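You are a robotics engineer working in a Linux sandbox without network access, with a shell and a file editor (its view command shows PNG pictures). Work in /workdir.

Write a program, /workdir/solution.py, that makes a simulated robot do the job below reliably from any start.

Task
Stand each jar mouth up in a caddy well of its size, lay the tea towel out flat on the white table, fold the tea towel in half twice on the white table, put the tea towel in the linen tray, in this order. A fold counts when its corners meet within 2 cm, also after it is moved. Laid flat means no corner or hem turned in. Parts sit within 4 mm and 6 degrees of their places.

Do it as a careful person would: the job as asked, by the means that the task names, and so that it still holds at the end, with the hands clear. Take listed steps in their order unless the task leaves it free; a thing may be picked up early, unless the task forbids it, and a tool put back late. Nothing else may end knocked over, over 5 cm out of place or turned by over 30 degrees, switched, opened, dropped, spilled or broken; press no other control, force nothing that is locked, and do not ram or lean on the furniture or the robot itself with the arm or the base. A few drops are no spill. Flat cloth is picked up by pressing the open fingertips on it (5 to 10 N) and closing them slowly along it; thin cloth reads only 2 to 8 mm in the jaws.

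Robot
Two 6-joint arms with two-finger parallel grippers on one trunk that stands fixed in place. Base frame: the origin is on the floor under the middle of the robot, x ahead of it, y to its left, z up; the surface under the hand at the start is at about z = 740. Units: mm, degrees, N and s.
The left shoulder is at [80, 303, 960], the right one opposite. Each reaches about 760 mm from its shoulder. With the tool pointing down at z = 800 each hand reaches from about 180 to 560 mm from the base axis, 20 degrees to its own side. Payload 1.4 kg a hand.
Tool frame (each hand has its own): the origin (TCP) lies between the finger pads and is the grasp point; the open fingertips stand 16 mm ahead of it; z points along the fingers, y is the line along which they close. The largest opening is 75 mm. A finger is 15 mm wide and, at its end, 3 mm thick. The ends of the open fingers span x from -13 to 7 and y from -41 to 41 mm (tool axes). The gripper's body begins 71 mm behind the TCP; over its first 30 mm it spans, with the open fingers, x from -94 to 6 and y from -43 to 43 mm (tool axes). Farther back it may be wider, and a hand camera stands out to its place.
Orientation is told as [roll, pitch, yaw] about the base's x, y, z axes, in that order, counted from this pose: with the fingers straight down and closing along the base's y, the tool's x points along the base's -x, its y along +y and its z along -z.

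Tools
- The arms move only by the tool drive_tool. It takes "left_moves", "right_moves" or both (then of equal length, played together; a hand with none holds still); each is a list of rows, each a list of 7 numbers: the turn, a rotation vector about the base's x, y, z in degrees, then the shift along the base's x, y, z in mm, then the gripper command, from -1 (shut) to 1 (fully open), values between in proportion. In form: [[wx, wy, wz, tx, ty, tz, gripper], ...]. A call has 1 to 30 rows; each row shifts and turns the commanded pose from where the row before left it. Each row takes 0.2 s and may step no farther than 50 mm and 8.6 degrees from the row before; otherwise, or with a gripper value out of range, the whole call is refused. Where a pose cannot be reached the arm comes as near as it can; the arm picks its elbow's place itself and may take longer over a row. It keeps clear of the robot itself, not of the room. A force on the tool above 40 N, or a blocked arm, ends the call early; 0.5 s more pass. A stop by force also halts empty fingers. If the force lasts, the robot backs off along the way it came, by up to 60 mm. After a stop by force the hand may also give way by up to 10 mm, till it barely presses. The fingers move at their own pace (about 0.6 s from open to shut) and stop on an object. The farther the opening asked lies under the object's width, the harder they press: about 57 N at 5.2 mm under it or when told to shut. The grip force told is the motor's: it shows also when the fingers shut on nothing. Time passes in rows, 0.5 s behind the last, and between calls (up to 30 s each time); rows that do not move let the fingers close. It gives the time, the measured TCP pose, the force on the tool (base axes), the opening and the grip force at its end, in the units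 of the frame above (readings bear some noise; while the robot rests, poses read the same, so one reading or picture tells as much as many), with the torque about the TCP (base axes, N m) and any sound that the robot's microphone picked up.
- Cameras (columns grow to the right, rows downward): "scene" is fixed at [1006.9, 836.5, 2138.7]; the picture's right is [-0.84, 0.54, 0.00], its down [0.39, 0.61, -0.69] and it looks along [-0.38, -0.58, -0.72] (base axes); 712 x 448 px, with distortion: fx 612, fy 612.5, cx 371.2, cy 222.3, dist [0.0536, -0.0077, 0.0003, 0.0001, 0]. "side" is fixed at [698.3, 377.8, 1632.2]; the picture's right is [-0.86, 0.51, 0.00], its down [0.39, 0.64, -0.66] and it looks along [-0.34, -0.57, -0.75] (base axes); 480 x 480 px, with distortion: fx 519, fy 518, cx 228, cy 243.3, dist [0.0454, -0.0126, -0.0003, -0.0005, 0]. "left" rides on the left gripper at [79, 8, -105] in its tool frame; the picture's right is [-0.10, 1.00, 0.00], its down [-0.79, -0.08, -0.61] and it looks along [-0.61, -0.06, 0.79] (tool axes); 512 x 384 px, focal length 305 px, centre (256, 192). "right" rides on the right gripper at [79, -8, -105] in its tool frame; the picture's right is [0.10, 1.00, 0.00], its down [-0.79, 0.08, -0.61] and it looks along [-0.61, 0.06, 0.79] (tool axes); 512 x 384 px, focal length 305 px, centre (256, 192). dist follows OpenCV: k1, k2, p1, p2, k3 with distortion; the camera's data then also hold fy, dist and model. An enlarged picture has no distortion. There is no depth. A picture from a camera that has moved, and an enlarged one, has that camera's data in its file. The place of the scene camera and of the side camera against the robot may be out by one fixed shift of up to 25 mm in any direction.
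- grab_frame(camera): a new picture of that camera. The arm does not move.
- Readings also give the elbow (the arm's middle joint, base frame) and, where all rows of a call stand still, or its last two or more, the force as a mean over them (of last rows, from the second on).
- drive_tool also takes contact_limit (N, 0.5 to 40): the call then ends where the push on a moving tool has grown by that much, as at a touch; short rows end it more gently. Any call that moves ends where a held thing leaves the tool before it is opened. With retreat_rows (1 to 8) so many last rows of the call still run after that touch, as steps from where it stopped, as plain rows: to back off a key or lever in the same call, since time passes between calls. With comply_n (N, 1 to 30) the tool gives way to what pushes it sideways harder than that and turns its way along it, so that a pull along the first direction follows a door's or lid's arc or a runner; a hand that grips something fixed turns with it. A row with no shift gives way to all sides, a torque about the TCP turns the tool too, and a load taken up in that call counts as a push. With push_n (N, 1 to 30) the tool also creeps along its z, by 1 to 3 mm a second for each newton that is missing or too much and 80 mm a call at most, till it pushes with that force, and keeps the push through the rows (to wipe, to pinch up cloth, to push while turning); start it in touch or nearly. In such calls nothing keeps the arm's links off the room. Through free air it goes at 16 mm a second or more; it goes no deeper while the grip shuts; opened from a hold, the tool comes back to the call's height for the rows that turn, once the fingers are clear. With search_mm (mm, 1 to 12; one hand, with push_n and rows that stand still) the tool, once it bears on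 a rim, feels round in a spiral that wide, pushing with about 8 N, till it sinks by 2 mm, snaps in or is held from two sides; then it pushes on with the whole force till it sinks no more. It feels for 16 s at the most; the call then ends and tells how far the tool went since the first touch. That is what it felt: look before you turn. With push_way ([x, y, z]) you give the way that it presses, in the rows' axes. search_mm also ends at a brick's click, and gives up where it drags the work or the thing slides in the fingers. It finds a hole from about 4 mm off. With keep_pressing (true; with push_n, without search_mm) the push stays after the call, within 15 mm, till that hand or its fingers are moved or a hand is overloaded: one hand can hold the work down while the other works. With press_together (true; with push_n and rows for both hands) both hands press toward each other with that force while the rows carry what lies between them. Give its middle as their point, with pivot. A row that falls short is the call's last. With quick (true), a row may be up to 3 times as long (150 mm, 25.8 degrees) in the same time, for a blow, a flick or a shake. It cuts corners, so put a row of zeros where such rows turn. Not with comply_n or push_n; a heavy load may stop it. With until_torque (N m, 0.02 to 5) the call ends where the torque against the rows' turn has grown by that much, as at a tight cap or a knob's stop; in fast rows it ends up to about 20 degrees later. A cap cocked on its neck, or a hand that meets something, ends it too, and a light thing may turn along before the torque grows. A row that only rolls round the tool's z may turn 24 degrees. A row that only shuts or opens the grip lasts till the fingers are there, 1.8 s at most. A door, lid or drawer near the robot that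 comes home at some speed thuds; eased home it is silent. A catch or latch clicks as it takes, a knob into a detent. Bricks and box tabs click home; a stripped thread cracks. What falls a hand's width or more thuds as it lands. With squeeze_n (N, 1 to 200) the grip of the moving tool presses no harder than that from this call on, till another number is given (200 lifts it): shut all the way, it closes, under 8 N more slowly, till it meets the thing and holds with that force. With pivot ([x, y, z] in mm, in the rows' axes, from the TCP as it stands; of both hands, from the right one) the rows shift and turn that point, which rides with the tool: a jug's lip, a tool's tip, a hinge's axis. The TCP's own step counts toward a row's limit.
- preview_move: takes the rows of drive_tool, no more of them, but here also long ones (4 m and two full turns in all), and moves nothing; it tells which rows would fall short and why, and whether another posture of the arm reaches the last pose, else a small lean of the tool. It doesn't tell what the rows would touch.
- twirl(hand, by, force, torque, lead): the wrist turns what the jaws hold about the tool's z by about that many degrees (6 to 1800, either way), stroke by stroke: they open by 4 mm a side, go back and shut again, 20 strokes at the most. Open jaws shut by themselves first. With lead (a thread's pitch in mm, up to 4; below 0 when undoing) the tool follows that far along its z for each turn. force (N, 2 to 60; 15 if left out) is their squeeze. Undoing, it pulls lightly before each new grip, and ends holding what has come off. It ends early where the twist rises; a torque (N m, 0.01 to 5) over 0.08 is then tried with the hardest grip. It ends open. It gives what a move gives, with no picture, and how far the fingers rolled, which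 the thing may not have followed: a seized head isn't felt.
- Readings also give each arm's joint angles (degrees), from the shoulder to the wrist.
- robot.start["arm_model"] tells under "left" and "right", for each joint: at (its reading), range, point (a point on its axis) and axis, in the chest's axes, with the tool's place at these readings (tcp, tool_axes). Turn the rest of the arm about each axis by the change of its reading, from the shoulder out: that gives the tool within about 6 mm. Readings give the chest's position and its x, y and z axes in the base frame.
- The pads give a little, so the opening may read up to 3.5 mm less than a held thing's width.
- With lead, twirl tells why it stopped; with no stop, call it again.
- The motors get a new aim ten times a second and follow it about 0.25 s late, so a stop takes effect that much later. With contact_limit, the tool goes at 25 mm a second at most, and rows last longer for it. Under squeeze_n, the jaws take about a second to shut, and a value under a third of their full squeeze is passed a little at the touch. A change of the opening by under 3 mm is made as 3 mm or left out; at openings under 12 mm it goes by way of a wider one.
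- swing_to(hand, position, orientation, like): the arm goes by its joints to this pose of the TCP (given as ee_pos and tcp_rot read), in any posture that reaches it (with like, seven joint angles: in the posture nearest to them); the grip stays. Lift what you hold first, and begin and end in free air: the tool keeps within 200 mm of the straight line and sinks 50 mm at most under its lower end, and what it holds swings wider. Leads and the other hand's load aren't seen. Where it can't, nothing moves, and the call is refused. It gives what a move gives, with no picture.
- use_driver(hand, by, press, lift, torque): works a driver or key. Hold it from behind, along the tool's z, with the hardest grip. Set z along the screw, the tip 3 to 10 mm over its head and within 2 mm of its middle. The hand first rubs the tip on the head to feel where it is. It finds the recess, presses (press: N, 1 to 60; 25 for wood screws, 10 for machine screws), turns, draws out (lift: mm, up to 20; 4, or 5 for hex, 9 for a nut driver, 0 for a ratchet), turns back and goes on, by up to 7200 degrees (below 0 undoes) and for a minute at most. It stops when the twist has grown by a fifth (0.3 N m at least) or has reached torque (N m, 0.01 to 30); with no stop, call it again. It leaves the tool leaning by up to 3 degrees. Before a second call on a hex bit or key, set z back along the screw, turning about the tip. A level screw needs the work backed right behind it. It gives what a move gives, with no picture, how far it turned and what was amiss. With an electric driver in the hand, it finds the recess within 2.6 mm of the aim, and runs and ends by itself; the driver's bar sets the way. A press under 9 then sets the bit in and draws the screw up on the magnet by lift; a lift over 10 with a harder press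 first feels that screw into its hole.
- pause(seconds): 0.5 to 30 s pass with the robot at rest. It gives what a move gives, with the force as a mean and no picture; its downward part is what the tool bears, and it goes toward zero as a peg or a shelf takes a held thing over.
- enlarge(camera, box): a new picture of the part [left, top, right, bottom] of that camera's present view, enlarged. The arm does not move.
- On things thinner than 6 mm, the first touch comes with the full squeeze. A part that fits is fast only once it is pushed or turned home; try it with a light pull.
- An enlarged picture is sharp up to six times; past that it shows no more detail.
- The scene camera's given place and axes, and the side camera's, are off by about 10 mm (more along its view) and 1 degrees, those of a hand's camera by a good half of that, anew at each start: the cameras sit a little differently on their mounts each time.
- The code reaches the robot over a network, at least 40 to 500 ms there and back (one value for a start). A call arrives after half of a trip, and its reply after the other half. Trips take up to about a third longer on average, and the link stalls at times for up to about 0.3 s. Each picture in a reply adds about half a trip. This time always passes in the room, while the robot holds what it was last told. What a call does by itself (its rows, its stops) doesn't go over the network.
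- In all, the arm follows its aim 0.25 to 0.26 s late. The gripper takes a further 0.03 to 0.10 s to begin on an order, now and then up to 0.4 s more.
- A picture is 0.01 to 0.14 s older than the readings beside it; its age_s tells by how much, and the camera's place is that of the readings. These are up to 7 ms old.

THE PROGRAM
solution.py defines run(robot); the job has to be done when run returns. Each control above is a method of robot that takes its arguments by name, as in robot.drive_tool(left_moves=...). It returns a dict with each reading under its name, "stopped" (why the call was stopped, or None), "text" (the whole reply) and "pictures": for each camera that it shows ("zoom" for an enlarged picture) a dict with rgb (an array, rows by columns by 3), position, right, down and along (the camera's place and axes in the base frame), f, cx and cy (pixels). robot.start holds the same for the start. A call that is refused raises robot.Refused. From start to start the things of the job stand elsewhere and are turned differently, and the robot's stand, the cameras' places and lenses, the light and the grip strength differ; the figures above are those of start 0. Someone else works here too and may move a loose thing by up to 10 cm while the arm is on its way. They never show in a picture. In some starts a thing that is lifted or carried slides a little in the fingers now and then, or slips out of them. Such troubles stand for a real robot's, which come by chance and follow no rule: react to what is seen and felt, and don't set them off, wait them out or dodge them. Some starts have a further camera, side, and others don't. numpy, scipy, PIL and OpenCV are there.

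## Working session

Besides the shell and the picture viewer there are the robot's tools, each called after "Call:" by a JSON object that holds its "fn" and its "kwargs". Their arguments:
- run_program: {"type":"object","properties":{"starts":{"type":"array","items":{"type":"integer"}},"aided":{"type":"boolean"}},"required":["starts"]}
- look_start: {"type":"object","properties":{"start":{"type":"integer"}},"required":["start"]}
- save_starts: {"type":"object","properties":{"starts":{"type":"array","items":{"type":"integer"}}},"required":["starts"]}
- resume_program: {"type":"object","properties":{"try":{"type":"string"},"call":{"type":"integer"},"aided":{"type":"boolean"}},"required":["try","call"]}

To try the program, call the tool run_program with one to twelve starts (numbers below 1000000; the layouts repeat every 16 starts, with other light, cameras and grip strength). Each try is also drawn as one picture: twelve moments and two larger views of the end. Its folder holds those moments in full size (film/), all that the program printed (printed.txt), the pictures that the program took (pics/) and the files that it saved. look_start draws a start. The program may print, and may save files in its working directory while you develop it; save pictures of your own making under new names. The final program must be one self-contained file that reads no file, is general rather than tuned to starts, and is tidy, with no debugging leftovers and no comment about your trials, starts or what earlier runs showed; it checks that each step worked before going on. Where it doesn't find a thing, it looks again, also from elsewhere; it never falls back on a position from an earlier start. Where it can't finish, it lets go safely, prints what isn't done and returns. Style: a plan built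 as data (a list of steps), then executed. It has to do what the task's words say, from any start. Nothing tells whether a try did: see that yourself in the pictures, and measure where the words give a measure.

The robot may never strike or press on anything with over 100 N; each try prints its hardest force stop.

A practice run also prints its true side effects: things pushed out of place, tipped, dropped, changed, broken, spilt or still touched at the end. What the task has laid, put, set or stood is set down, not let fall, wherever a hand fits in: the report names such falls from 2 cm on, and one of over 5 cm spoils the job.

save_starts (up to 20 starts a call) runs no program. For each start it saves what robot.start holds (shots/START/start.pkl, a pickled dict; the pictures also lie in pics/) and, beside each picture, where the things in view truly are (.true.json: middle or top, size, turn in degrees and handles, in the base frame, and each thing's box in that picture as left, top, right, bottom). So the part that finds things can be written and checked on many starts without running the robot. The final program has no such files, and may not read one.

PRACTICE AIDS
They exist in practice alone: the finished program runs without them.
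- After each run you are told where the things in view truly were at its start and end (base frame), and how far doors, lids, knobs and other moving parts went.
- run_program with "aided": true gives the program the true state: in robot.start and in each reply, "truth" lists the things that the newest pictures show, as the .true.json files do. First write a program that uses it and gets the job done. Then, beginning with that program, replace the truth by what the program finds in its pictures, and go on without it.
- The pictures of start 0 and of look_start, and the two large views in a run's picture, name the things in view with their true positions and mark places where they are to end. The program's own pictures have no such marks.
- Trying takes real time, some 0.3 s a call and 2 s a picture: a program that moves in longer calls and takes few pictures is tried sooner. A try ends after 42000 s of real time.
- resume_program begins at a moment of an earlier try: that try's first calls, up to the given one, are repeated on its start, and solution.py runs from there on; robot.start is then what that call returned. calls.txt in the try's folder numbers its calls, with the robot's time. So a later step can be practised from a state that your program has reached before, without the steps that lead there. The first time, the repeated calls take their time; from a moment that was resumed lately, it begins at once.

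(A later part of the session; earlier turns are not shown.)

Call:
{"fn": "run_program", "kwargs": {"starts": [49,50,51,52,53,54,55,56,57,58,59,60], "aided": true}}

```text
start 49: the program ran to its end; ended at 1266 s after 578 calls; force stops 0; side effects: none; picture: runs/091_start49/film.png
truly, at the start (base frame, mm): jar caddy middle [564.0, 397.0, 757.0], turned -108.0 degrees; small washed jar middle [315.0, 358.0, 773.0], turned 122.0 degrees; small washed jar middle [332.0, 94.0, 773.0], turned -70.0 degrees; large washed jar middle [498.0, 188.0, 787.0], turned 0.0 degrees; large washed jar middle [415.0, 138.0, 787.0], turned -31.0 degrees; tea towel middle [500.0, -30.0, 761.0], its own corners [[495.0, -18.0, 745.0], [471.0, -165.0, 755.0], [515.0, -67.0, 799.0], [549.0, 115.0, 741.0]], 24% lying open; white table top [542.0, -35.0, 740.0], turned 90.0 degrees; tray top [442.0, -355.0, 744.0], turned -90.0 degrees; linen tray middle [442.0, -355.0, 752.0], turned -90.0 degrees
truly, at the end (base frame, mm): jar caddy middle [562.0, 399.0, 757.0], turned -108.0 degrees; small washed jar middle [515.0, 413.0, 783.0], turned 102.0 degrees; small washed jar middle [457.0, 432.0, 783.0], turned -6.0 degrees; large washed jar middle [583.0, 391.0, 797.0], turned 9.0 degrees; large washed jar middle [658.0, 368.0, 797.0], turned -8.0 degrees; tea towel middle [478.0, 27.0, 742.0], its own corners [[353.0, -189.0, 741.0], [310.0, 167.0, 741.0], [603.0, 244.0, 741.0], [664.0, -138.0, 753.0]], 99% lying open; white table top [542.0, -35.0, 740.0], turned 90.0 degrees; tray top [442.0, -355.0, 744.0], turned -90.0 degrees; linen tray middle [442.0, -355.0, 752.0], turned -90.0 degrees

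start 50: the program ran to its end; ended at 161 s after 80 calls; force stops 0; side effects: none; picture: runs/091_start50/film.png
truly, at the start (base frame, mm): jar caddy middle [389.0, 342.0, 757.0], turned 92.0 degrees; small washed jar middle [615.0, 170.0, 773.0], turned -111.0 degrees; small washed jar middle [284.0, 156.0, 773.0], turned 18.0 degrees; large washed jar middle [715.0, 222.0, 787.0], turned -6.0 degrees; large washed jar middle [373.0, 167.0, 787.0], turned 144.0 degrees; tea towel middle [504.0, -32.0, 761.0], its own corners [[509.0, 8.0, 741.0], [428.0, -138.0, 760.0], [465.0, -55.0, 798.0], [590.0, 75.0, 741.0]], 24% lying open; tray top [392.0, -355.0, 744.0], turned -90.0 degrees; linen tray middle [392.0, -355.0, 752.0], turned -90.0 degrees
truly, at the end (base frame, mm): jar caddy middle [388.0, 344.0, 757.0], turned 93.0 degrees; small washed jar middle [497.0, 348.0, 783.0], turned -94.0 degrees; small washed jar middle [284.0, 156.0, 773.0], turned 18.0 degrees; large washed jar middle [715.0, 222.0, 787.0], turned -6.0 degrees; large washed jar middle [373.0, 167.0, 787.0], turned 144.0 degrees; tea towel middle [504.0, -32.0, 761.0], its own corners [[509.0, 8.0, 741.0], [428.0, -138.0, 760.0], [465.0, -55.0, 798.0], [590.0, 75.0, 741.0]], 24% lying open; tray top [392.0, -355.0, 744.0], turned -90.0 degrees; linen tray middle [392.0, -355.0, 752.0], turned -90.0 degrees

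start 51: the program ran to its end; ended at 1194 s after 532 calls; force stops 0; side effects: none; picture: runs/091_start51/film.png
truly, at the start (base frame, mm): jar caddy middle [454.0, 357.0, 757.0], turned 86.0 degrees; small washed jar middle [707.0, 264.0, 773.0], turned -151.0 degrees; small washed jar middle [464.0, 206.0, 773.0], turned -142.0 degrees; large washed jar middle [567.0, 248.0, 787.0], turned -90.0 degrees; large washed jar middle [391.0, 79.0, 787.0], turned -74.0 degrees; tea towel middle [543.0, -68.0, 764.0], its own corners [[541.0, -45.0, 741.0], [496.0, -157.0, 764.0], [516.0, -87.0, 823.0], [560.0, 82.0, 741.0]], 22% lying open; white table top [542.0, -35.0, 740.0], turned 90.0 degrees; tray top [442.0, -355.0, 744.0], turned -90.0 degrees; linen tray middle [442.0, -355.0, 752.0], turned -90.0 degrees
truly, at the end (base frame, mm): jar caddy middle [449.0, 356.0, 757.0], turned 87.0 degrees; small washed jar middle [497.0, 352.0, 783.0], turned -124.0 degrees; small washed jar middle [558.0, 348.0, 783.0], turned -123.0 degrees; large washed jar middle [348.0, 361.0, 797.0], turned -32.0 degrees; large washed jar middle [425.0, 357.0, 797.0], turned -31.0 degrees; tea towel middle [445.0, -2.0, 743.0], its own corners [[269.0, 170.0, 741.0], [336.0, -200.0, 741.0], [615.0, -176.0, 748.0], [554.0, 161.0, 741.0]], 95% lying open; white table top [542.0, -35.0, 740.0], turned 90.0 degrees; tray top [442.0, -355.0, 744.0], turned -90.0 degrees; linen tray middle [442.0, -355.0, 752.0], turned -90.0 degrees

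start 52: the program ran to its end; ended at 1004 s after 402 calls; force stops 0; side effects: none; picture: runs/091_start52/film.png
truly, at the start (base frame, mm): jar caddy middle [452.0, 301.0, 757.0], turned -90.0 degrees; small washed jar middle [565.0, 142.0, 773.0], turned -70.0 degrees; small washed jar middle [347.0, 211.0, 773.0], turned -120.0 degrees; large washed jar middle [668.0, 85.0, 787.0], turned -152.0 degrees; large washed jar middle [395.0, 97.0, 787.0], turned 73.0 degrees; tea towel middle [509.0, -115.0, 758.0], its own corners [[502.0, -94.0, 743.0], [425.0, -222.0, 767.0], [550.0, -180.0, 765.0], [556.0, 28.0, 741.0]], 27% lying open; white table top [542.0, -85.0, 740.0], turned 90.0 degrees; tray top [442.0, -405.0, 744.0], turned -90.0 degrees; linen tray middle [442.0, -405.0, 752.0], turned -90.0 degrees
truly, at the end (base frame, mm): jar caddy middle [451.0, 299.0, 757.0], turned -90.0 degrees; small washed jar middle [403.0, 300.0, 783.0], turned -50.0 degrees; small washed jar middle [340.0, 300.0, 783.0], turned -94.0 degrees; large washed jar middle [553.0, 299.0, 797.0], turned -164.0 degrees; large washed jar middle [474.0, 299.0, 797.0], turned 105.0 degrees; tea towel middle [536.0, 42.0, 750.0], its own corners [[689.0, -116.0, 741.0], [567.0, 77.0, 745.0], [434.0, 126.0, 741.0], [398.0, -95.0, 746.0]], 58% lying open; white table top [542.0, -85.0, 740.0], turned 90.0 degrees; tray top [442.0, -405.0, 744.0], turned -90.0 degrees; linen tray middle [442.0, -405.0, 752.0], turned -90.0 degrees

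start 53: the program ran to its end; ended at 724 s after 355 calls; force stops 0; side effects: wj towel on the floor; picture: runs/091_start53/film.png
truly, at the start (base frame, mm): jar caddy middle [436.0, 262.0, 757.0], turned -91.0 degrees; small washed jar middle [424.0, 127.0, 773.0], turned -80.0 degrees; small washed jar middle [323.0, 125.0, 773.0], turned -49.0 degrees; large washed jar middle [650.0, 43.0, 787.0], turned -61.0 degrees; large washed jar middle [344.0, 44.0, 787.0], turned -17.0 degrees; tea towel middle [447.0, -171.0, 760.0], its own corners [[466.0, -151.0, 741.0], [368.0, -294.0, 755.0], [400.0, -192.0, 792.0], [543.0, -88.0, 741.0]], 24% lying open; white table top [492.0, -135.0, 740.0], turned 90.0 degrees; tray top [392.0, -455.0, 744.0], turned -90.0 degrees; linen tray middle [392.0, -455.0, 752.0], turned -90.0 degrees
truly, at the end (base frame, mm): jar caddy middle [431.0, 259.0, 757.0], turned -91.0 degrees; small washed jar middle [320.0, 263.0, 783.0], turned -86.0 degrees; small washed jar middle [382.0, 261.0, 783.0], turned -9.0 degrees; large washed jar middle [532.0, 258.0, 797.0], turned -76.0 degrees; large washed jar middle [453.0, 260.0, 797.0], turned 17.0 degrees; white table top [492.0, -135.0, 740.0], turned 90.0 degrees; tray top [392.0, -455.0, 744.0], turned -90.0 degrees; linen tray middle [392.0, -455.0, 752.0], turned -90.0 degrees

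start 54: the program ran to its end; ended at 1232 s after 516 calls; force stops 0; side effects: none; picture: runs/091_start54/film.png
truly, at the start (base frame, mm): jar caddy middle [455.0, 346.0, 757.0], turned 117.0 degrees; small washed jar middle [626.0, 186.0, 773.0], turned -54.0 degrees; small washed jar middle [253.0, 321.0, 773.0], turned -150.0 degrees; large washed jar middle [604.0, 61.0, 787.0], turned -59.0 degrees; large washed jar middle [440.0, 172.0, 787.0], turned -38.0 degrees; tea towel middle [485.0, -101.0, 760.0], its own corners [[476.0, -88.0, 741.0], [487.0, -232.0, 765.0], [465.0, -139.0, 780.0], [490.0, 54.0, 741.0]], 24% lying open; white table top [492.0, -85.0, 740.0], turned 90.0 degrees; tray top [392.0, -405.0, 744.0], turned -90.0 degrees; linen tray middle [392.0, -405.0, 752.0], turned -90.0 degrees
truly, at the end (base frame, mm): jar caddy middle [451.0, 341.0, 757.0], turned 119.0 degrees; small washed jar middle [548.0, 393.0, 783.0], turned -15.0 degrees; small washed jar middle [495.0, 364.0, 783.0], turned 110.0 degrees; large washed jar middle [364.0, 292.0, 797.0], turned -5.0 degrees; large washed jar middle [430.0, 330.0, 797.0], turned -13.0 degrees; tea towel middle [418.0, -21.0, 743.0], its own corners [[578.0, -209.0, 741.0], [238.0, -146.0, 741.0], [246.0, 151.0, 758.0], [628.0, 103.0, 741.0]], 93% lying open; white table top [492.0, -85.0, 740.0], turned 90.0 degrees; tray top [392.0, -405.0, 744.0], turned -90.0 degrees; linen tray middle [392.0, -405.0, 752.0], turned -90.0 degrees

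start 55: the program ran to its end; ended at 1174 s after 464 calls; force stops 0; side effects: none; picture: runs/091_start55/film.png
truly, at the start (base frame, mm): jar caddy middle [360.0, 380.0, 757.0], turned -68.0 degrees; small washed jar middle [442.0, 229.0, 773.0], turned 63.0 degrees; small washed jar middle [265.0, 150.0, 773.0], turned -115.0 degrees; large washed jar middle [555.0, 117.0, 787.0], turned -155.0 degrees; large washed jar middle [334.0, 50.0, 787.0], turned 82.0 degrees; tea towel middle [494.0, -107.0, 763.0], its own corners [[516.0, -93.0, 741.0], [402.0, -201.0, 763.0], [466.0, -108.0, 798.0], [593.0, -44.0, 741.0]], 23% lying open; tray top [392.0, -405.0, 744.0], turned -90.0 degrees; linen tray middle [392.0, -405.0, 752.0], turned -90.0 degrees
truly, at the end (base frame, mm): jar caddy middle [358.0, 384.0, 757.0], turned -68.0 degrees; small washed jar middle [313.0, 365.0, 783.0], turned 121.0 degrees; small washed jar middle [256.0, 343.0, 783.0], turned -41.0 degrees; large washed jar middle [379.0, 392.0, 797.0], turned -118.0 degrees; large washed jar middle [452.0, 421.0, 797.0], turned 142.0 degrees; tea towel middle [372.0, 24.0, 752.0], its own corners [[244.0, 157.0, 746.0], [253.0, -99.0, 746.0], [439.0, -130.0, 750.0], [493.0, 77.0, 741.0]], 52% lying open; white table top [492.0, -85.0, 740.0], turned 90.0 degrees; tray top [392.0, -405.0, 744.0], turned -90.0 degrees

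start 56: the program ran to its end; ended at 1277 s after 587 calls; force stops 0; side effects: none; picture: runs/091_start56/film.png
truly, at the start (base frame, mm): jar caddy middle [425.0, 351.0, 757.0], turned -107.0 degrees; small washed jar middle [497.0, 137.0, 773.0], turned -172.0 degrees; small washed jar middle [636.0, 160.0, 773.0], turned 138.0 degrees; large washed jar middle [287.0, 123.0, 787.0], turned -147.0 degrees; large washed jar middle [386.0, 136.0, 787.0], turned 37.0 degrees; tea towel middle [384.0, -96.0, 760.0], its own corners [[383.0, -91.0, 741.0], [334.0, -211.0, 765.0], [375.0, -130.0, 787.0], [427.0, 15.0, 743.0]], 25% lying open; white table top [492.0, -85.0, 740.0], turned 90.0 degrees; tray top [392.0, -405.0, 744.0], turned -90.0 degrees; linen tray middle [392.0, -405.0, 752.0], turned -90.0 degrees
truly, at the end (base frame, mm): jar caddy middle [424.0, 348.0, 757.0], turned -108.0 degrees; small washed jar middle [378.0, 362.0, 783.0], turned -156.0 degrees; small washed jar middle [320.0, 381.0, 783.0], turned -139.0 degrees; large washed jar middle [446.0, 341.0, 797.0], turned -77.0 degrees; large washed jar middle [520.0, 318.0, 797.0], turned 67.0 degrees; tea towel middle [307.0, 9.0, 747.0], its own corners [[460.0, -151.0, 747.0], [349.0, 200.0, 741.0], [240.0, 161.0, 766.0], [225.0, -121.0, 764.0]], 57% lying open; white table top [492.0, -85.0, 740.0], turned 90.0 degrees; tray top [392.0, -405.0, 744.0], turned -90.0 degrees; linen tray middle [392.0, -405.0, 752.0], turned -90.0 degrees

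start 57: the program ran to its end; ended at 1338 s after 513 calls; force stops 0; side effects: none; picture: runs/091_start57/film.png
truly, at the start (base frame, mm): jar caddy middle [341.0, 380.0, 757.0], turned -101.0 degrees; small washed jar middle [348.0, 146.0, 773.0], turned -1.0 degrees; small washed jar middle [639.0, 257.0, 773.0], turned -112.0 degrees; large washed jar middle [497.0, 217.0, 787.0], turned 13.0 degrees; large washed jar middle [301.0, 229.0, 787.0], turned -15.0 degrees; tea towel middle [419.0, -26.0, 761.0], its own corners [[428.0, -3.0, 743.0], [353.0, -140.0, 756.0], [407.0, -29.0, 787.0], [479.0, 79.0, 741.0]], 23% lying open; white table top [442.0, -35.0, 740.0], turned 90.0 degrees; tray top [342.0, -355.0, 744.0], turned -90.0 degrees; linen tray middle [342.0, -355.0, 752.0], turned -90.0 degrees
truly, at the end (base frame, mm): jar caddy middle [340.0, 378.0, 757.0], turned -99.0 degrees; small washed jar middle [232.0, 395.0, 783.0], turned 40.0 degrees; small washed jar middle [292.0, 385.0, 783.0], turned -23.0 degrees; large washed jar middle [362.0, 374.0, 797.0], turned 17.0 degrees; large washed jar middle [439.0, 362.0, 797.0], turned 52.0 degrees; tea towel middle [476.0, 10.0, 743.0], its own corners [[545.0, -220.0, 741.0], [690.0, 96.0, 754.0], [427.0, 255.0, 741.0], [311.0, -74.0, 743.0]], 95% lying open; white table top [442.0, -35.0, 740.0], turned 90.0 degrees; tray top [342.0, -355.0, 744.0], turned -90.0 degrees; linen tray middle [342.0, -355.0, 752.0], turned -90.0 degrees

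start 58: the program ran to its end; ended at 1252 s after 519 calls; force stops 0; side effects: none; picture: runs/091_start58/film.png
truly, at the start (base frame, mm): jar caddy middle [369.0, 406.0, 757.0], turned -54.0 degrees; small washed jar middle [363.0, 144.0, 773.0], turned 136.0 degrees; small washed jar middle [292.0, 236.0, 773.0], turned -9.0 degrees; large washed jar middle [615.0, 221.0, 787.0], turned -83.0 degrees; large washed jar middle [274.0, 146.0, 787.0], turned -16.0 degrees; tea towel middle [481.0, -52.0, 760.0], its own corners [[504.0, -45.0, 741.0], [428.0, -164.0, 746.0], [460.0, -77.0, 789.0], [547.0, 46.0, 742.0]], 22% lying open; white table top [492.0, -35.0, 740.0], turned 90.0 degrees; tray top [392.0, -355.0, 744.0], turned -90.0 degrees; linen tray middle [392.0, -355.0, 752.0], turned -90.0 degrees
truly, at the end (base frame, mm): jar caddy middle [369.0, 405.0, 757.0], turned -52.0 degrees; small washed jar middle [331.0, 374.0, 783.0], turned -114.0 degrees; small washed jar middle [281.0, 337.0, 783.0], turned 138.0 degrees; large washed jar middle [386.0, 419.0, 797.0], turned -54.0 degrees; large washed jar middle [448.0, 468.0, 797.0], turned 85.0 degrees; tea towel middle [394.0, 0.0, 743.0], its own corners [[216.0, 160.0, 741.0], [278.0, -205.0, 741.0], [500.0, -160.0, 741.0], [468.0, 128.0, 741.0]], 88% lying open; white table top [492.0, -35.0, 740.0], turned 90.0 degrees; tray top [392.0, -355.0, 744.0], turned -90.0 degrees; linen tray middle [392.0, -355.0, 752.0], turned -90.0 degrees

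start 59: the program ran to its end; ended at 1142 s after 523 calls; force stops 0; side effects: none; picture: runs/091_start59/film.png
truly, at the start (base frame, mm): jar caddy middle [423.0, 720.0, 757.0], turned -101.0 degrees; small washed jar middle [590.0, 592.0, 773.0], turned 44.0 degrees; small washed jar middle [389.0, 367.0, 773.0], turned 124.0 degrees; large washed jar middle [483.0, 574.0, 787.0], turned -19.0 degrees; large washed jar middle [337.0, 562.0, 787.0], turned -5.0 degrees; tea towel middle [476.0, 243.0, 761.0], its own corners [[476.0, 262.0, 741.0], [484.0, 99.0, 770.0], [439.0, 230.0, 796.0], [493.0, 400.0, 742.0]], 25% lying open; white table top [542.0, 265.0, 740.0], turned 90.0 degrees; tray top [442.0, -55.0, 744.0], turned -90.0 degrees; linen tray middle [442.0, -55.0, 752.0], turned -90.0 degrees
truly, at the end (base frame, mm): jar caddy middle [420.0, 717.0, 757.0], turned -101.0 degrees; small washed jar middle [312.0, 738.0, 783.0], turned 75.0 degrees; small washed jar middle [372.0, 726.0, 783.0], turned 117.0 degrees; large washed jar middle [519.0, 700.0, 797.0], turned -18.0 degrees; large washed jar middle [441.0, 713.0, 797.0], turned -32.0 degrees; tea towel middle [512.0, 222.0, 742.0], its own corners [[743.0, 306.0, 744.0], [385.0, 416.0, 754.0], [279.0, 134.0, 744.0], [627.0, 39.0, 749.0]], 97% lying open; white table top [542.0, 265.0, 740.0], turned 90.0 degrees; tray top [447.0, -56.0, 744.0], turned -91.0 degrees; linen tray middle [447.0, -56.0, 752.0], turned -91.0 degrees

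start 60: the program ran to its end; ended at 1228 s after 492 calls; force stops 0; side effects: none; picture: runs/091_start60/film.png
truly, at the start (base frame, mm): jar caddy middle [451.0, 398.0, 757.0], turned 128.0 degrees; small washed jar middle [354.0, 231.0, 773.0], turned -57.0 degrees; small washed jar middle [248.0, 309.0, 773.0], turned -132.0 degrees; large washed jar middle [596.0, 129.0, 787.0], turned 176.0 degrees; large washed jar middle [217.0, 225.0, 787.0], turned -168.0 degrees; tea towel middle [383.0, -74.0, 760.0], its own corners [[394.0, -41.0, 741.0], [313.0, -183.0, 764.0], [353.0, -102.0, 794.0], [453.0, 28.0, 741.0]], 23% lying open; white table top [442.0, -35.0, 740.0], turned 90.0 degrees; tray top [342.0, -355.0, 744.0], turned -90.0 degrees; linen tray middle [342.0, -355.0, 752.0], turned -90.0 degrees
truly, at the end (base frame, mm): jar caddy middle [448.0, 395.0, 757.0], turned 129.0 degrees; small washed jar middle [533.0, 464.0, 783.0], turned 9.0 degrees; small washed jar middle [484.0, 425.0, 783.0], turned 117.0 degrees; large washed jar middle [429.0, 379.0, 797.0], turned -150.0 degrees; large washed jar middle [370.0, 331.0, 797.0], turned -175.0 degrees; tea towel middle [299.0, 21.0, 750.0], its own corners [[379.0, 161.0, 741.0], [254.0, -157.0, 745.0], [422.0, -115.0, 741.0], [352.0, 65.0, 753.0]], 37% lying open; white table top [442.0, -35.0, 740.0], turned 90.0 degrees; tray top [342.0, -355.0, 744.0], turned -90.0 degrees; linen tray middle [342.0, -355.0, 752.0], turned -90.0 degrees
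```

```bash
cd /workdir; for s in 49 50 51 53; do echo == $s; grep -E "STEP|HAUL|see_towel|single_layer|TROUBLE|Error|ENOUGH|has_moved" runs/091_start$s/out.txt | cut -c1-210 | sed -e "s/array(//g; s/'sides', //; s/'true', //" | head -70; done
```

```text
== 49
[0 0s r0 c1] STEP find the things on the table
[49 88s r102 c9] STEP stand the jars in the caddy
[140 242s r333 c13] send TROUBLE something slipped from the fingers
[140 242s r333 c13] run TROUBLE something slipped from the fingers
[223 399s r540 c26] run TROUBLE the well is not in sight
[237 433s r569 c27] run TROUBLE a small jar is not where it should be
[273 502s r655 c29] STEP lay the tea towel out flat
[279 510s r666 c30] see_towel ('t279', 'area 0.21 seen 1.00 rag 30', [130., 225., 147., 214.]), [149, 194, 144, 116, 76, 291], [ 5., 15., 59.,  1.]), 'err', [72., 22., 91., 56
[279 510s r672 c36] HAUL Haul TOP_LAYER c2.7 gap51 turn20 r [ 493 -104]>[ 678 -135] l [529 105]>[602 291]
[306 584s r1014 c38] see_towel ('t306', 'area 0.38 seen 1.00 rag 145', [271., 274., 271., 274.]), [241, 96, 241, 242, 154, 319], [ 5., 25., 19.,  1.]), 'err', [ 12.,  25., 149
[306 584s r1039 c50] HAUL Haul TOP_LAYER c4.0 gap94 turn50 r [502  20]>[ 678 -135] l [638 184]>[602 291]
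[332 660s r1285 c52] see_towel ('t332', 'area 0.58 seen 1.00 rag 28', [349., 285., 175., 279.]), [293, 99, 253, 284, 351, 248], [ 2.,  1., 19.,  8.]), 'err', [24., 39., 57., 8
[332 660s r1291 c57] HAUL Haul TOP_LAYER c10.2 gap39 turn-82 l [406   0]>[290 126] r [645 -35]>[ 290 -138]
[366 753s r1689 c60] see_towel ('t366', 'area 0.63 seen 1.00 rag 29', [315., 301., 304., 206.]), [280, 243, 253, 205, 393, 293], [13.,  1.,  1.,  4.]), 'err', [19., 19.,  2., 
[369 761s r1695 c60] single_layer f5.8 at [ 269. -193.] top [-3. -2.] true c0[13, 36]
[371 764s r1698 c60] single_layer f7.4 at [ 542. -118.] top [ 2. -7.] true 
[374 772s r1705 c60] single_layer f12.9 at [258. 136.] top [-11.  -2.] true c1[13, 5]
[376 774s r1707 c61] single_layer f17.3 at [462. 187.] top [-2.  5.] true c2[1, 2]
[376 774s r1713 c66] HAUL Haul TOP_LAYER c3.7 gap75 turn-16 r [525 -80]>[ 662 -138] l [459 148]>[662 126]
[411 855s r2033 c68] see_towel ('t411', 'area 0.66 seen 1.00 rag 29', [333., 287., 192., 352.]), [220, 223, 278, 189, 371, 253], [10., 14.,  1.,  2.]), 'err', [62., 76., 12., 
[414 863s r2038 c68] single_layer f11.3 at [ 676. -161.] top [-1. -7.] true 
[416 866s r2041 c69] single_layer f4.6 at [ 366. -111.] top [ 1. -5.] true c0[4, 37]
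[419 878s r2051 c69] single_layer f20.0 at [684. 136.] top [-5. -5.] true c2[-3, 3]
[419 878s r2056 c74] HAUL Haul TOP_LAYER c16.9 gap28 turn-88 l [ 451 -135]>[290 126] r [ 645 -140]>[ 290 -138]
[448 943s r2375 c75] send TROUBLE something slipped from the fingers
[461 966s r2491 c75] send TROUBLE something slipped from the fingers
[463 969s r2504 c75] pinch TROUBLE the fingers do not catch the towel
[463 969s r2504 c75] haul TROUBLE the fingers do not catch the towel
[473 986s r2536 c77] see_towel ('t473', 'area 0.70 seen 1.00 rag 51', [323., 286., 246., 342.]), [247, 236, 246, 200, 399, 237], [12., 14.,  7.,  5.]), 'err', [40., 82., 11., 
[476 995s r2542 c77] single_layer f7.9 at [ 385. -167.] top [ 7. -1.] true c0[-3, 38]
[478 997s r2544 c77] single_layer f28.5 at [ 690. -150.] top [-5. -4.] true 
[481 1005s r2551 c77] single_layer f15.3 at [689. 137.] top [ 2. -4.] true c2[4, 2]
[481 1005s r2559 c85] HAUL Haul TOP_LAYER c5.7 gap37 turn8 l [433  57]>[290 126] r [ 407 -126]>[ 290 -138]
[504 1067s r2734 c88] see_towel ('t504', 'area 0.63 seen 1.00 rag 15', [210., 390., 240., 305.]), [249, 378, 226, 244, 432, 334], [ 2., 15.,  1., 11.]), 'err', [19., 49., 10.,
[507 1075s r2741 c88] single_layer f4.0 at [ 461. -174.] top [-1. -1.] true c3[6, -2]
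[509 1078s r2744 c88] single_layer f11.0 at [ 260. -139.] top [-11.  11.] true c0[-19, 14]
[512 1086s r2751 c88] single_layer f2.1 at [522. 208.] top [-1. -1.] true c2[0, 2]
[512 1086s r2760 c97] HAUL Haul CORNER c2.1 gap160 turn19 r [ 454 -138]>[ 650 -111] l [504 176]>[591 226]
[536 1148s r2930 c99] see_towel ('t536', 'area 0.99 seen 1.00 rag 33', [390., 311., 383., 313.]), [354, 382, 315, 301, 496, 463], [ 1.,  1.,  1., 17.]), 'err', [ 3., 38.,  2.,
[539 1160s r2941 c99] single_layer f1.5 at [ 358. -185.] top [ 1. -1.] true c0[3, 6]
[544 1174s r2953 c100] single_layer f0.9 at [ 671. -129.] top [-0.  0.] true c3[2, -1]
[546 1177s r2956 c100] single_layer f5.4 at [612. 252.] top [ 1. -4.] true c2[2, 2]
[546 1177s r2969 c112] HAUL Haul CORNER c2.8 gap167 turn1 r [652 -97]>[ 650 -111] l [602 218]>[591 226]
[570 1244s r3136 c115] see_towel ('t570', 'area 1.01 seen 1.00 rag 26', [391., 315., 390., 314.]), [359, 387, 315, 303, 500, 467], [ 1.,  1.,  1., 13.]), 'err', [ 4., 32.,  3.
[573 1253s r3143 c115] single_layer f2.0 at [ 357. -186.] top [ 2. -1.] true c0[3, 4]
[575 1256s r3146 c115] single_layer f3.6 at [ 670. -130.] top [ 1. -0.] true c3[3, -1]
[578 1266s r3155 c115] single_layer f2.3 at [605. 257.] top [ 1. -2.] true c2[1, 3]
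[578 1266s r3155 c115] ENOUGH
== 50
[0 0s r0 c1] STEP find the things on the table
[48 98s r113 c9] STEP stand the jars in the caddy
IndexError: list index out of range
== 51
[0 0s r0 c1] STEP find the things on the table
[48 87s r102 c9] STEP stand the jars in the caddy
[158 260s r355 c13] STEP lay the tea towel out flat
[164 270s r367 c14] see_towel ('t164', 'area 0.16 seen 1.00 rag 66', [136., 235., 136., 235.]), [123, 193, 128, 94, 95, 248], [ 1., 24., 83.,  1.]), 'err', [123.,  65.,  89., 
[164 270s r373 c19] HAUL Haul TOP_LAYER c6.6 gap32 turn21 r [ 539 -126]>[ 677 -131] l [573  50]>[602 295]
[190 341s r733 c22] see_towel ('t190', 'area 0.44 seen 1.00 rag 132', [259., 298., 259., 298.]), [222, 242, 310, 103, 188, 345], [ 5., 12.,  1.,  2.]), 'err', [  6.,  51., 153
[190 341s r738 c27] HAUL Haul TOP_LAYER c5.1 gap64 turn27 l [566 218]>[290 129] r [462  16]>[ 290 -135]
[203 376s r845 c28] send TROUBLE something slipped from the fingers
[224 420s r1040 c30] see_towel ('t224', 'area 0.83 seen 1.00 rag 27', [284., 360., 314., 321.]), [346, 293, 266, 298, 407, 442], [16.,  1.,  1.,  1.]), 'err', [13.,  5., 40., 
[227 430s r1048 c30] single_layer f11.0 at [ 264. -142.] top [-11.   9.] true c0[3, 7]
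[229 432s r1051 c30] single_layer f2.2 at [ 607. -145.] top [-1. -1.] true c1[-1, -5]
[232 439s r1057 c30] single_layer f17.8 at [270. 126.] top [-7. -1.] true c3[-4, -2]
[232 439s r1066 c38] HAUL Haul TOP_LAYER c3.9 gap64 turn-4 r [ 599 -107]>[ 662 -134] l [584 115]>[662 130]
[263 523s r1337 c41] see_towel ('t263', 'area 0.95 seen 1.00 rag 28', [316., 382., 285., 385.]), [376, 360, 280, 281, 473, 452], [14.,  1.,  8.,  1.]), 'err', [ 3.,  6.,  3., 
[266 532s r1344 c41] single_layer f4.6 at [ 305. -133.] top [-3. -2.] true c0[2, 0]
[268 535s r1347 c41] single_layer f6.4 at [ 690. -120.] top [-0.  3.] true c1[-2, 8]
[271 544s r1353 c41] single_layer f17.7 at [682. 160.] top [-9. -1.] true c2[2, 2]
[271 544s r1365 c53] HAUL Haul TOP_LAYER c6.2 gap41 turn-2 l [312 124]>[290 129] r [318 -93]>[ 290 -135]
[283 574s r1435 c54] send TROUBLE something slipped from the fingers
[302 616s r1620 c55] see_towel ('t302', 'area 0.67 seen 1.00 rag 28', [249., 296., 305., 294.]), [305, 274, 213, 304, 393, 377], [3., 1., 5., 5.]), 'err', [31.,  8.,  4., 22.]
[305 626s r1628 c55] single_layer f7.0 at [ 580. -140.] top [5. 1.] true c1[1, 6]
[308 634s r1634 c55] single_layer f7.9 at [262. 108.] top [-4.  0.] true c3[12, 17]
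[310 637s r1638 c56] single_layer f3.1 at [552. 163.] top [-2. -1.] true c2[5, 0]
[310 637s r1646 c63] HAUL Haul TOP_LAYER c3.8 gap63 turn-5 r [ 564 -100]>[ 662 -134] l [545 123]>[662 130]
[343 720s r1984 c66] see_towel ('t343', 'area 0.76 seen 1.00 rag 38', [262., 338., 240., 403.]), [307, 388, 270, 267, 444, 430], [4., 1., 1., 1.]), 'err', [16., 43., 11., 13.]
[346 728s r1990 c66] single_layer f2.5 at [ 364. -170.] top [-1. -1.] true c0[3, 0]
[348 730s r1993 c66] single_layer f22.6 at [ 683. -144.] top [11.  8.] true c1[16, 18]
[351 738s r1999 c66] single_layer f6.1 at [301.  97.] top [ 5. -4.] true c3[6, -3]
[353 741s r2002 c67] single_layer f8.2 at [684. 142.] top [-1. -8.] true c2[2, 0]
[353 741s r2011 c75] HAUL Haul CORNER c5.5 gap57 turn-15 l [312  59]>[290 129] r [ 362 -134]>[ 290 -135]
[377 801s r2173 c78] see_towel ('t377', 'area 0.68 seen 1.00 rag 11', [285., 298., 274., 287.]), [266, 278, 298, 297, 410, 396], [1., 1., 1., 1.]), 'err', [13., 23.,  8.,  9.]
[380 810s r2181 c78] single_layer f3.2 at [ 272. -153.] top [-1.  3.] true c0[-3, 3]
[382 813s r2184 c78] single_layer f8.2 at [ 555. -159.] top [6. 3.] true c1[15, 18]
[385 820s r2191 c78] single_layer f5.7 at [273. 146.] top [-7.  5.] true c3[-1, -3]
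[387 823s r2194 c78] single_layer f0.2 at [549. 153.] top [0. 1.] true c2[1, 2]
[387 823s r2204 c88] HAUL Haul TOP_LAYER c3.7 gap51 turn-1 r [ 544 -117]>[ 662 -134] l [540 112]>[662 130]
[419 908s r2499 c91] see_towel ('t419', 'area 0.98 seen 1.00 rag 19', [310., 384., 308., 386.]), [373, 393, 309, 296, 497, 478], [5., 1., 1., 2.]), 'err', [ 7., 19.,  6.,  6.]
[422 918s r2507 c91] single_layer f1.5 at [ 295. -166.] top [-1. -0.] true c0[3, 0]
[425 924s r2513 c91] single_layer f5.1 at [291. 142.] top [-4. -3.] true c3[-1, -3]
[427 927s r2516 c91] single_layer f6.9 at [681. 152.] top [-2. -6.] true c2[0, 0]
[427 927s r2529 c104] HAUL Haul CORNER c6.3 gap86 turn-1 l [303 111]>[290 129] r [ 306 -130]>[ 290 -135]
[450 989s r2658 c106] see_towel ('t450', 'area 0.65 seen 1.00 rag 26', [277., 283., 297., 275.]), [286, 277, 290, 311, 402, 421], [14.,  1.,  1.,  1.]), 'err', [27., 10.,  6.,
[453 996s r2663 c106] single_layer f20.6 at [ 438. -175.] top [ 1. 13.] true 
[455 998s r2666 c106] single_layer f5.2 at [ 565. -163.] top [ 6. -6.] true c1[0, -4]
[457 1002s r2669 c107] single_layer f11.7 at [ 285. -151.] top [-1.  5.] true c0[-2, -1]
[460 1012s r2677 c107] single_layer f6.0 at [276. 139.] top [-4.  4.] true c3[1, -3]
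[462 1014s r2679 c107] single_layer f0.5 at [551. 148.] top [1. 0.] true c2[1, 0]
[464 1017s r2682 c107] single_layer f51.1 at [433. 203.] top [0. 1.] true 
[464 1017s r2692 c116] HAUL Haul CORNER c3.7 gap68 turn-4 r [ 556 -122]>[ 662 -134] l [541 112]>[662 130]
[488 1076s r2833 c119] see_towel ('t488', 'area 0.91 seen 1.00 rag 39', [391., 294., 358., 303.]), [376, 311, 267, 295, 478, 402], [ 4.,  1., 19.,  1.]), 'err', [ 0., 15.,  5.
[491 1087s r2841 c119] single_layer f7.7 at [ 677. -154.] top [ 1. -3.] true c1[1, 8]
[493 1089s r2844 c119] single_layer f4.1 at [ 290. -133.] top [-3. -2.] true c0[3, 2]
[496 1097s r2851 c120] single_layer f14.4 at [694. 144.] top [-2. -2.] true c2[9, 2]
[496 1097s r2858 c127] HAUL Haul TOP_LAYER c19.4 gap42 turn-77 l [ 332 -119]>[301 162] r [ 650 -133]>[ 361 -175]
[519 1161s r3074 c130] see_towel ('t519', 'area 0.94 seen 1.00 rag 27', [372., 312., 370., 308.]), [376, 343, 285, 280, 489, 422], [1., 1., 8., 1.]), 'err', [ 5., 24.,  9., 39
[519 1161s r3074 c130] STEP FAILED the tea towel does not come to lie flat
[523 1177s r3086 c130] STEP lay the tea towel out flat
[525 1181s r3090 c130] single_layer f7.4 at [ 344. -203.] top [-7.  3.] true c1[6, 10]
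[527 1184s r3093 c130] single_layer f2.2 at [ 625. -160.] top [-0. -0.] true c2[1, 0]
[530 1191s r3100 c130] single_layer f3.8 at [269. 173.] top [-3. -2.] true c0[-2, 0]
[532 1194s r3103 c131] single_layer f25.9 at [588. 204.] top [-1.  3.] true c3[35, 28]
[532 1194s r3103 c131] ENOUGH
== 53
[0 0s r0 c1] STEP find the things on the table
[48 82s r88 c6] STEP FAILED the linen tray is not in sight
[52 92s r97 c6] STEP find the things on the table
[102 181s r193 c14] STEP stand the jars in the caddy
[224 364s r441 c18] STEP lay the tea towel out flat
[228 369s r446 c19] see_towel ('t228', 'area 0.24 seen 1.00 rag 66', [136., 299., 136., 299.]), [174, 184, 99, 113, 93, 271], [ 1., 15., 52.,  1.]), 'err', [ 40., 138.,  60., 
[228 369s r455 c27] HAUL Haul TOP_LAYER c19.9 gap10 turn301 r [ 406 -298]>[ 209 -121] l [526 -98]>[ 642 -121]
[256 460s r851 c30] see_towel ('t256', 'area 0.55 seen 1.00 rag 49', [183., 402., 251., 264.]), [300, 216, 221, 199, 103, 357], [1., 1., 1., 1.]), 'err', [102., 225., 198., 11
[256 460s r857 c35] HAUL Haul TOP_LAYER c11.1 gap31 turn46 l [390  42]>[249 147] r [261 -81]>[ 249 -117]
[272 520s r1094 c36] carry TROUBLE a move fell short: left hand out of reach, approached as far as the arm can
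[272 520s r1094 c36] haul TROUBLE a move fell short: left hand out of reach, approached as far as the arm can
[280 528s r1118 c38] see_towel ('t280', 'area 0.46 seen 1.00 rag 45', [153., 314., 244., 280.]), [143, 213, 160, 99, 234, 184], [2., 1., 1., 1.]), 'err', [150.,  74.,  27.,  4
[280 528s r1132 c52] HAUL Haul TOP_LAYER c18.9 gap26 turn244 r [ 456 -109]>[ 209 -121] l [347 116]>[ 642 -121]
[297 595s r1389 c53] send TROUBLE something slipped from the fingers
[327 657s r1731 c57] see_towel TROUBLE the tea towel is not in sight
[327 657s r1731 c57] STEP FAILED the tea towel is not in sight
[331 670s r1786 c57] STEP lay the tea towel out flat
[353 715s r1982 c62] see_towel TROUBLE the tea towel is not in sight
[353 715s r1982 c62] STEP FAILED the tea towel is not in sight
```

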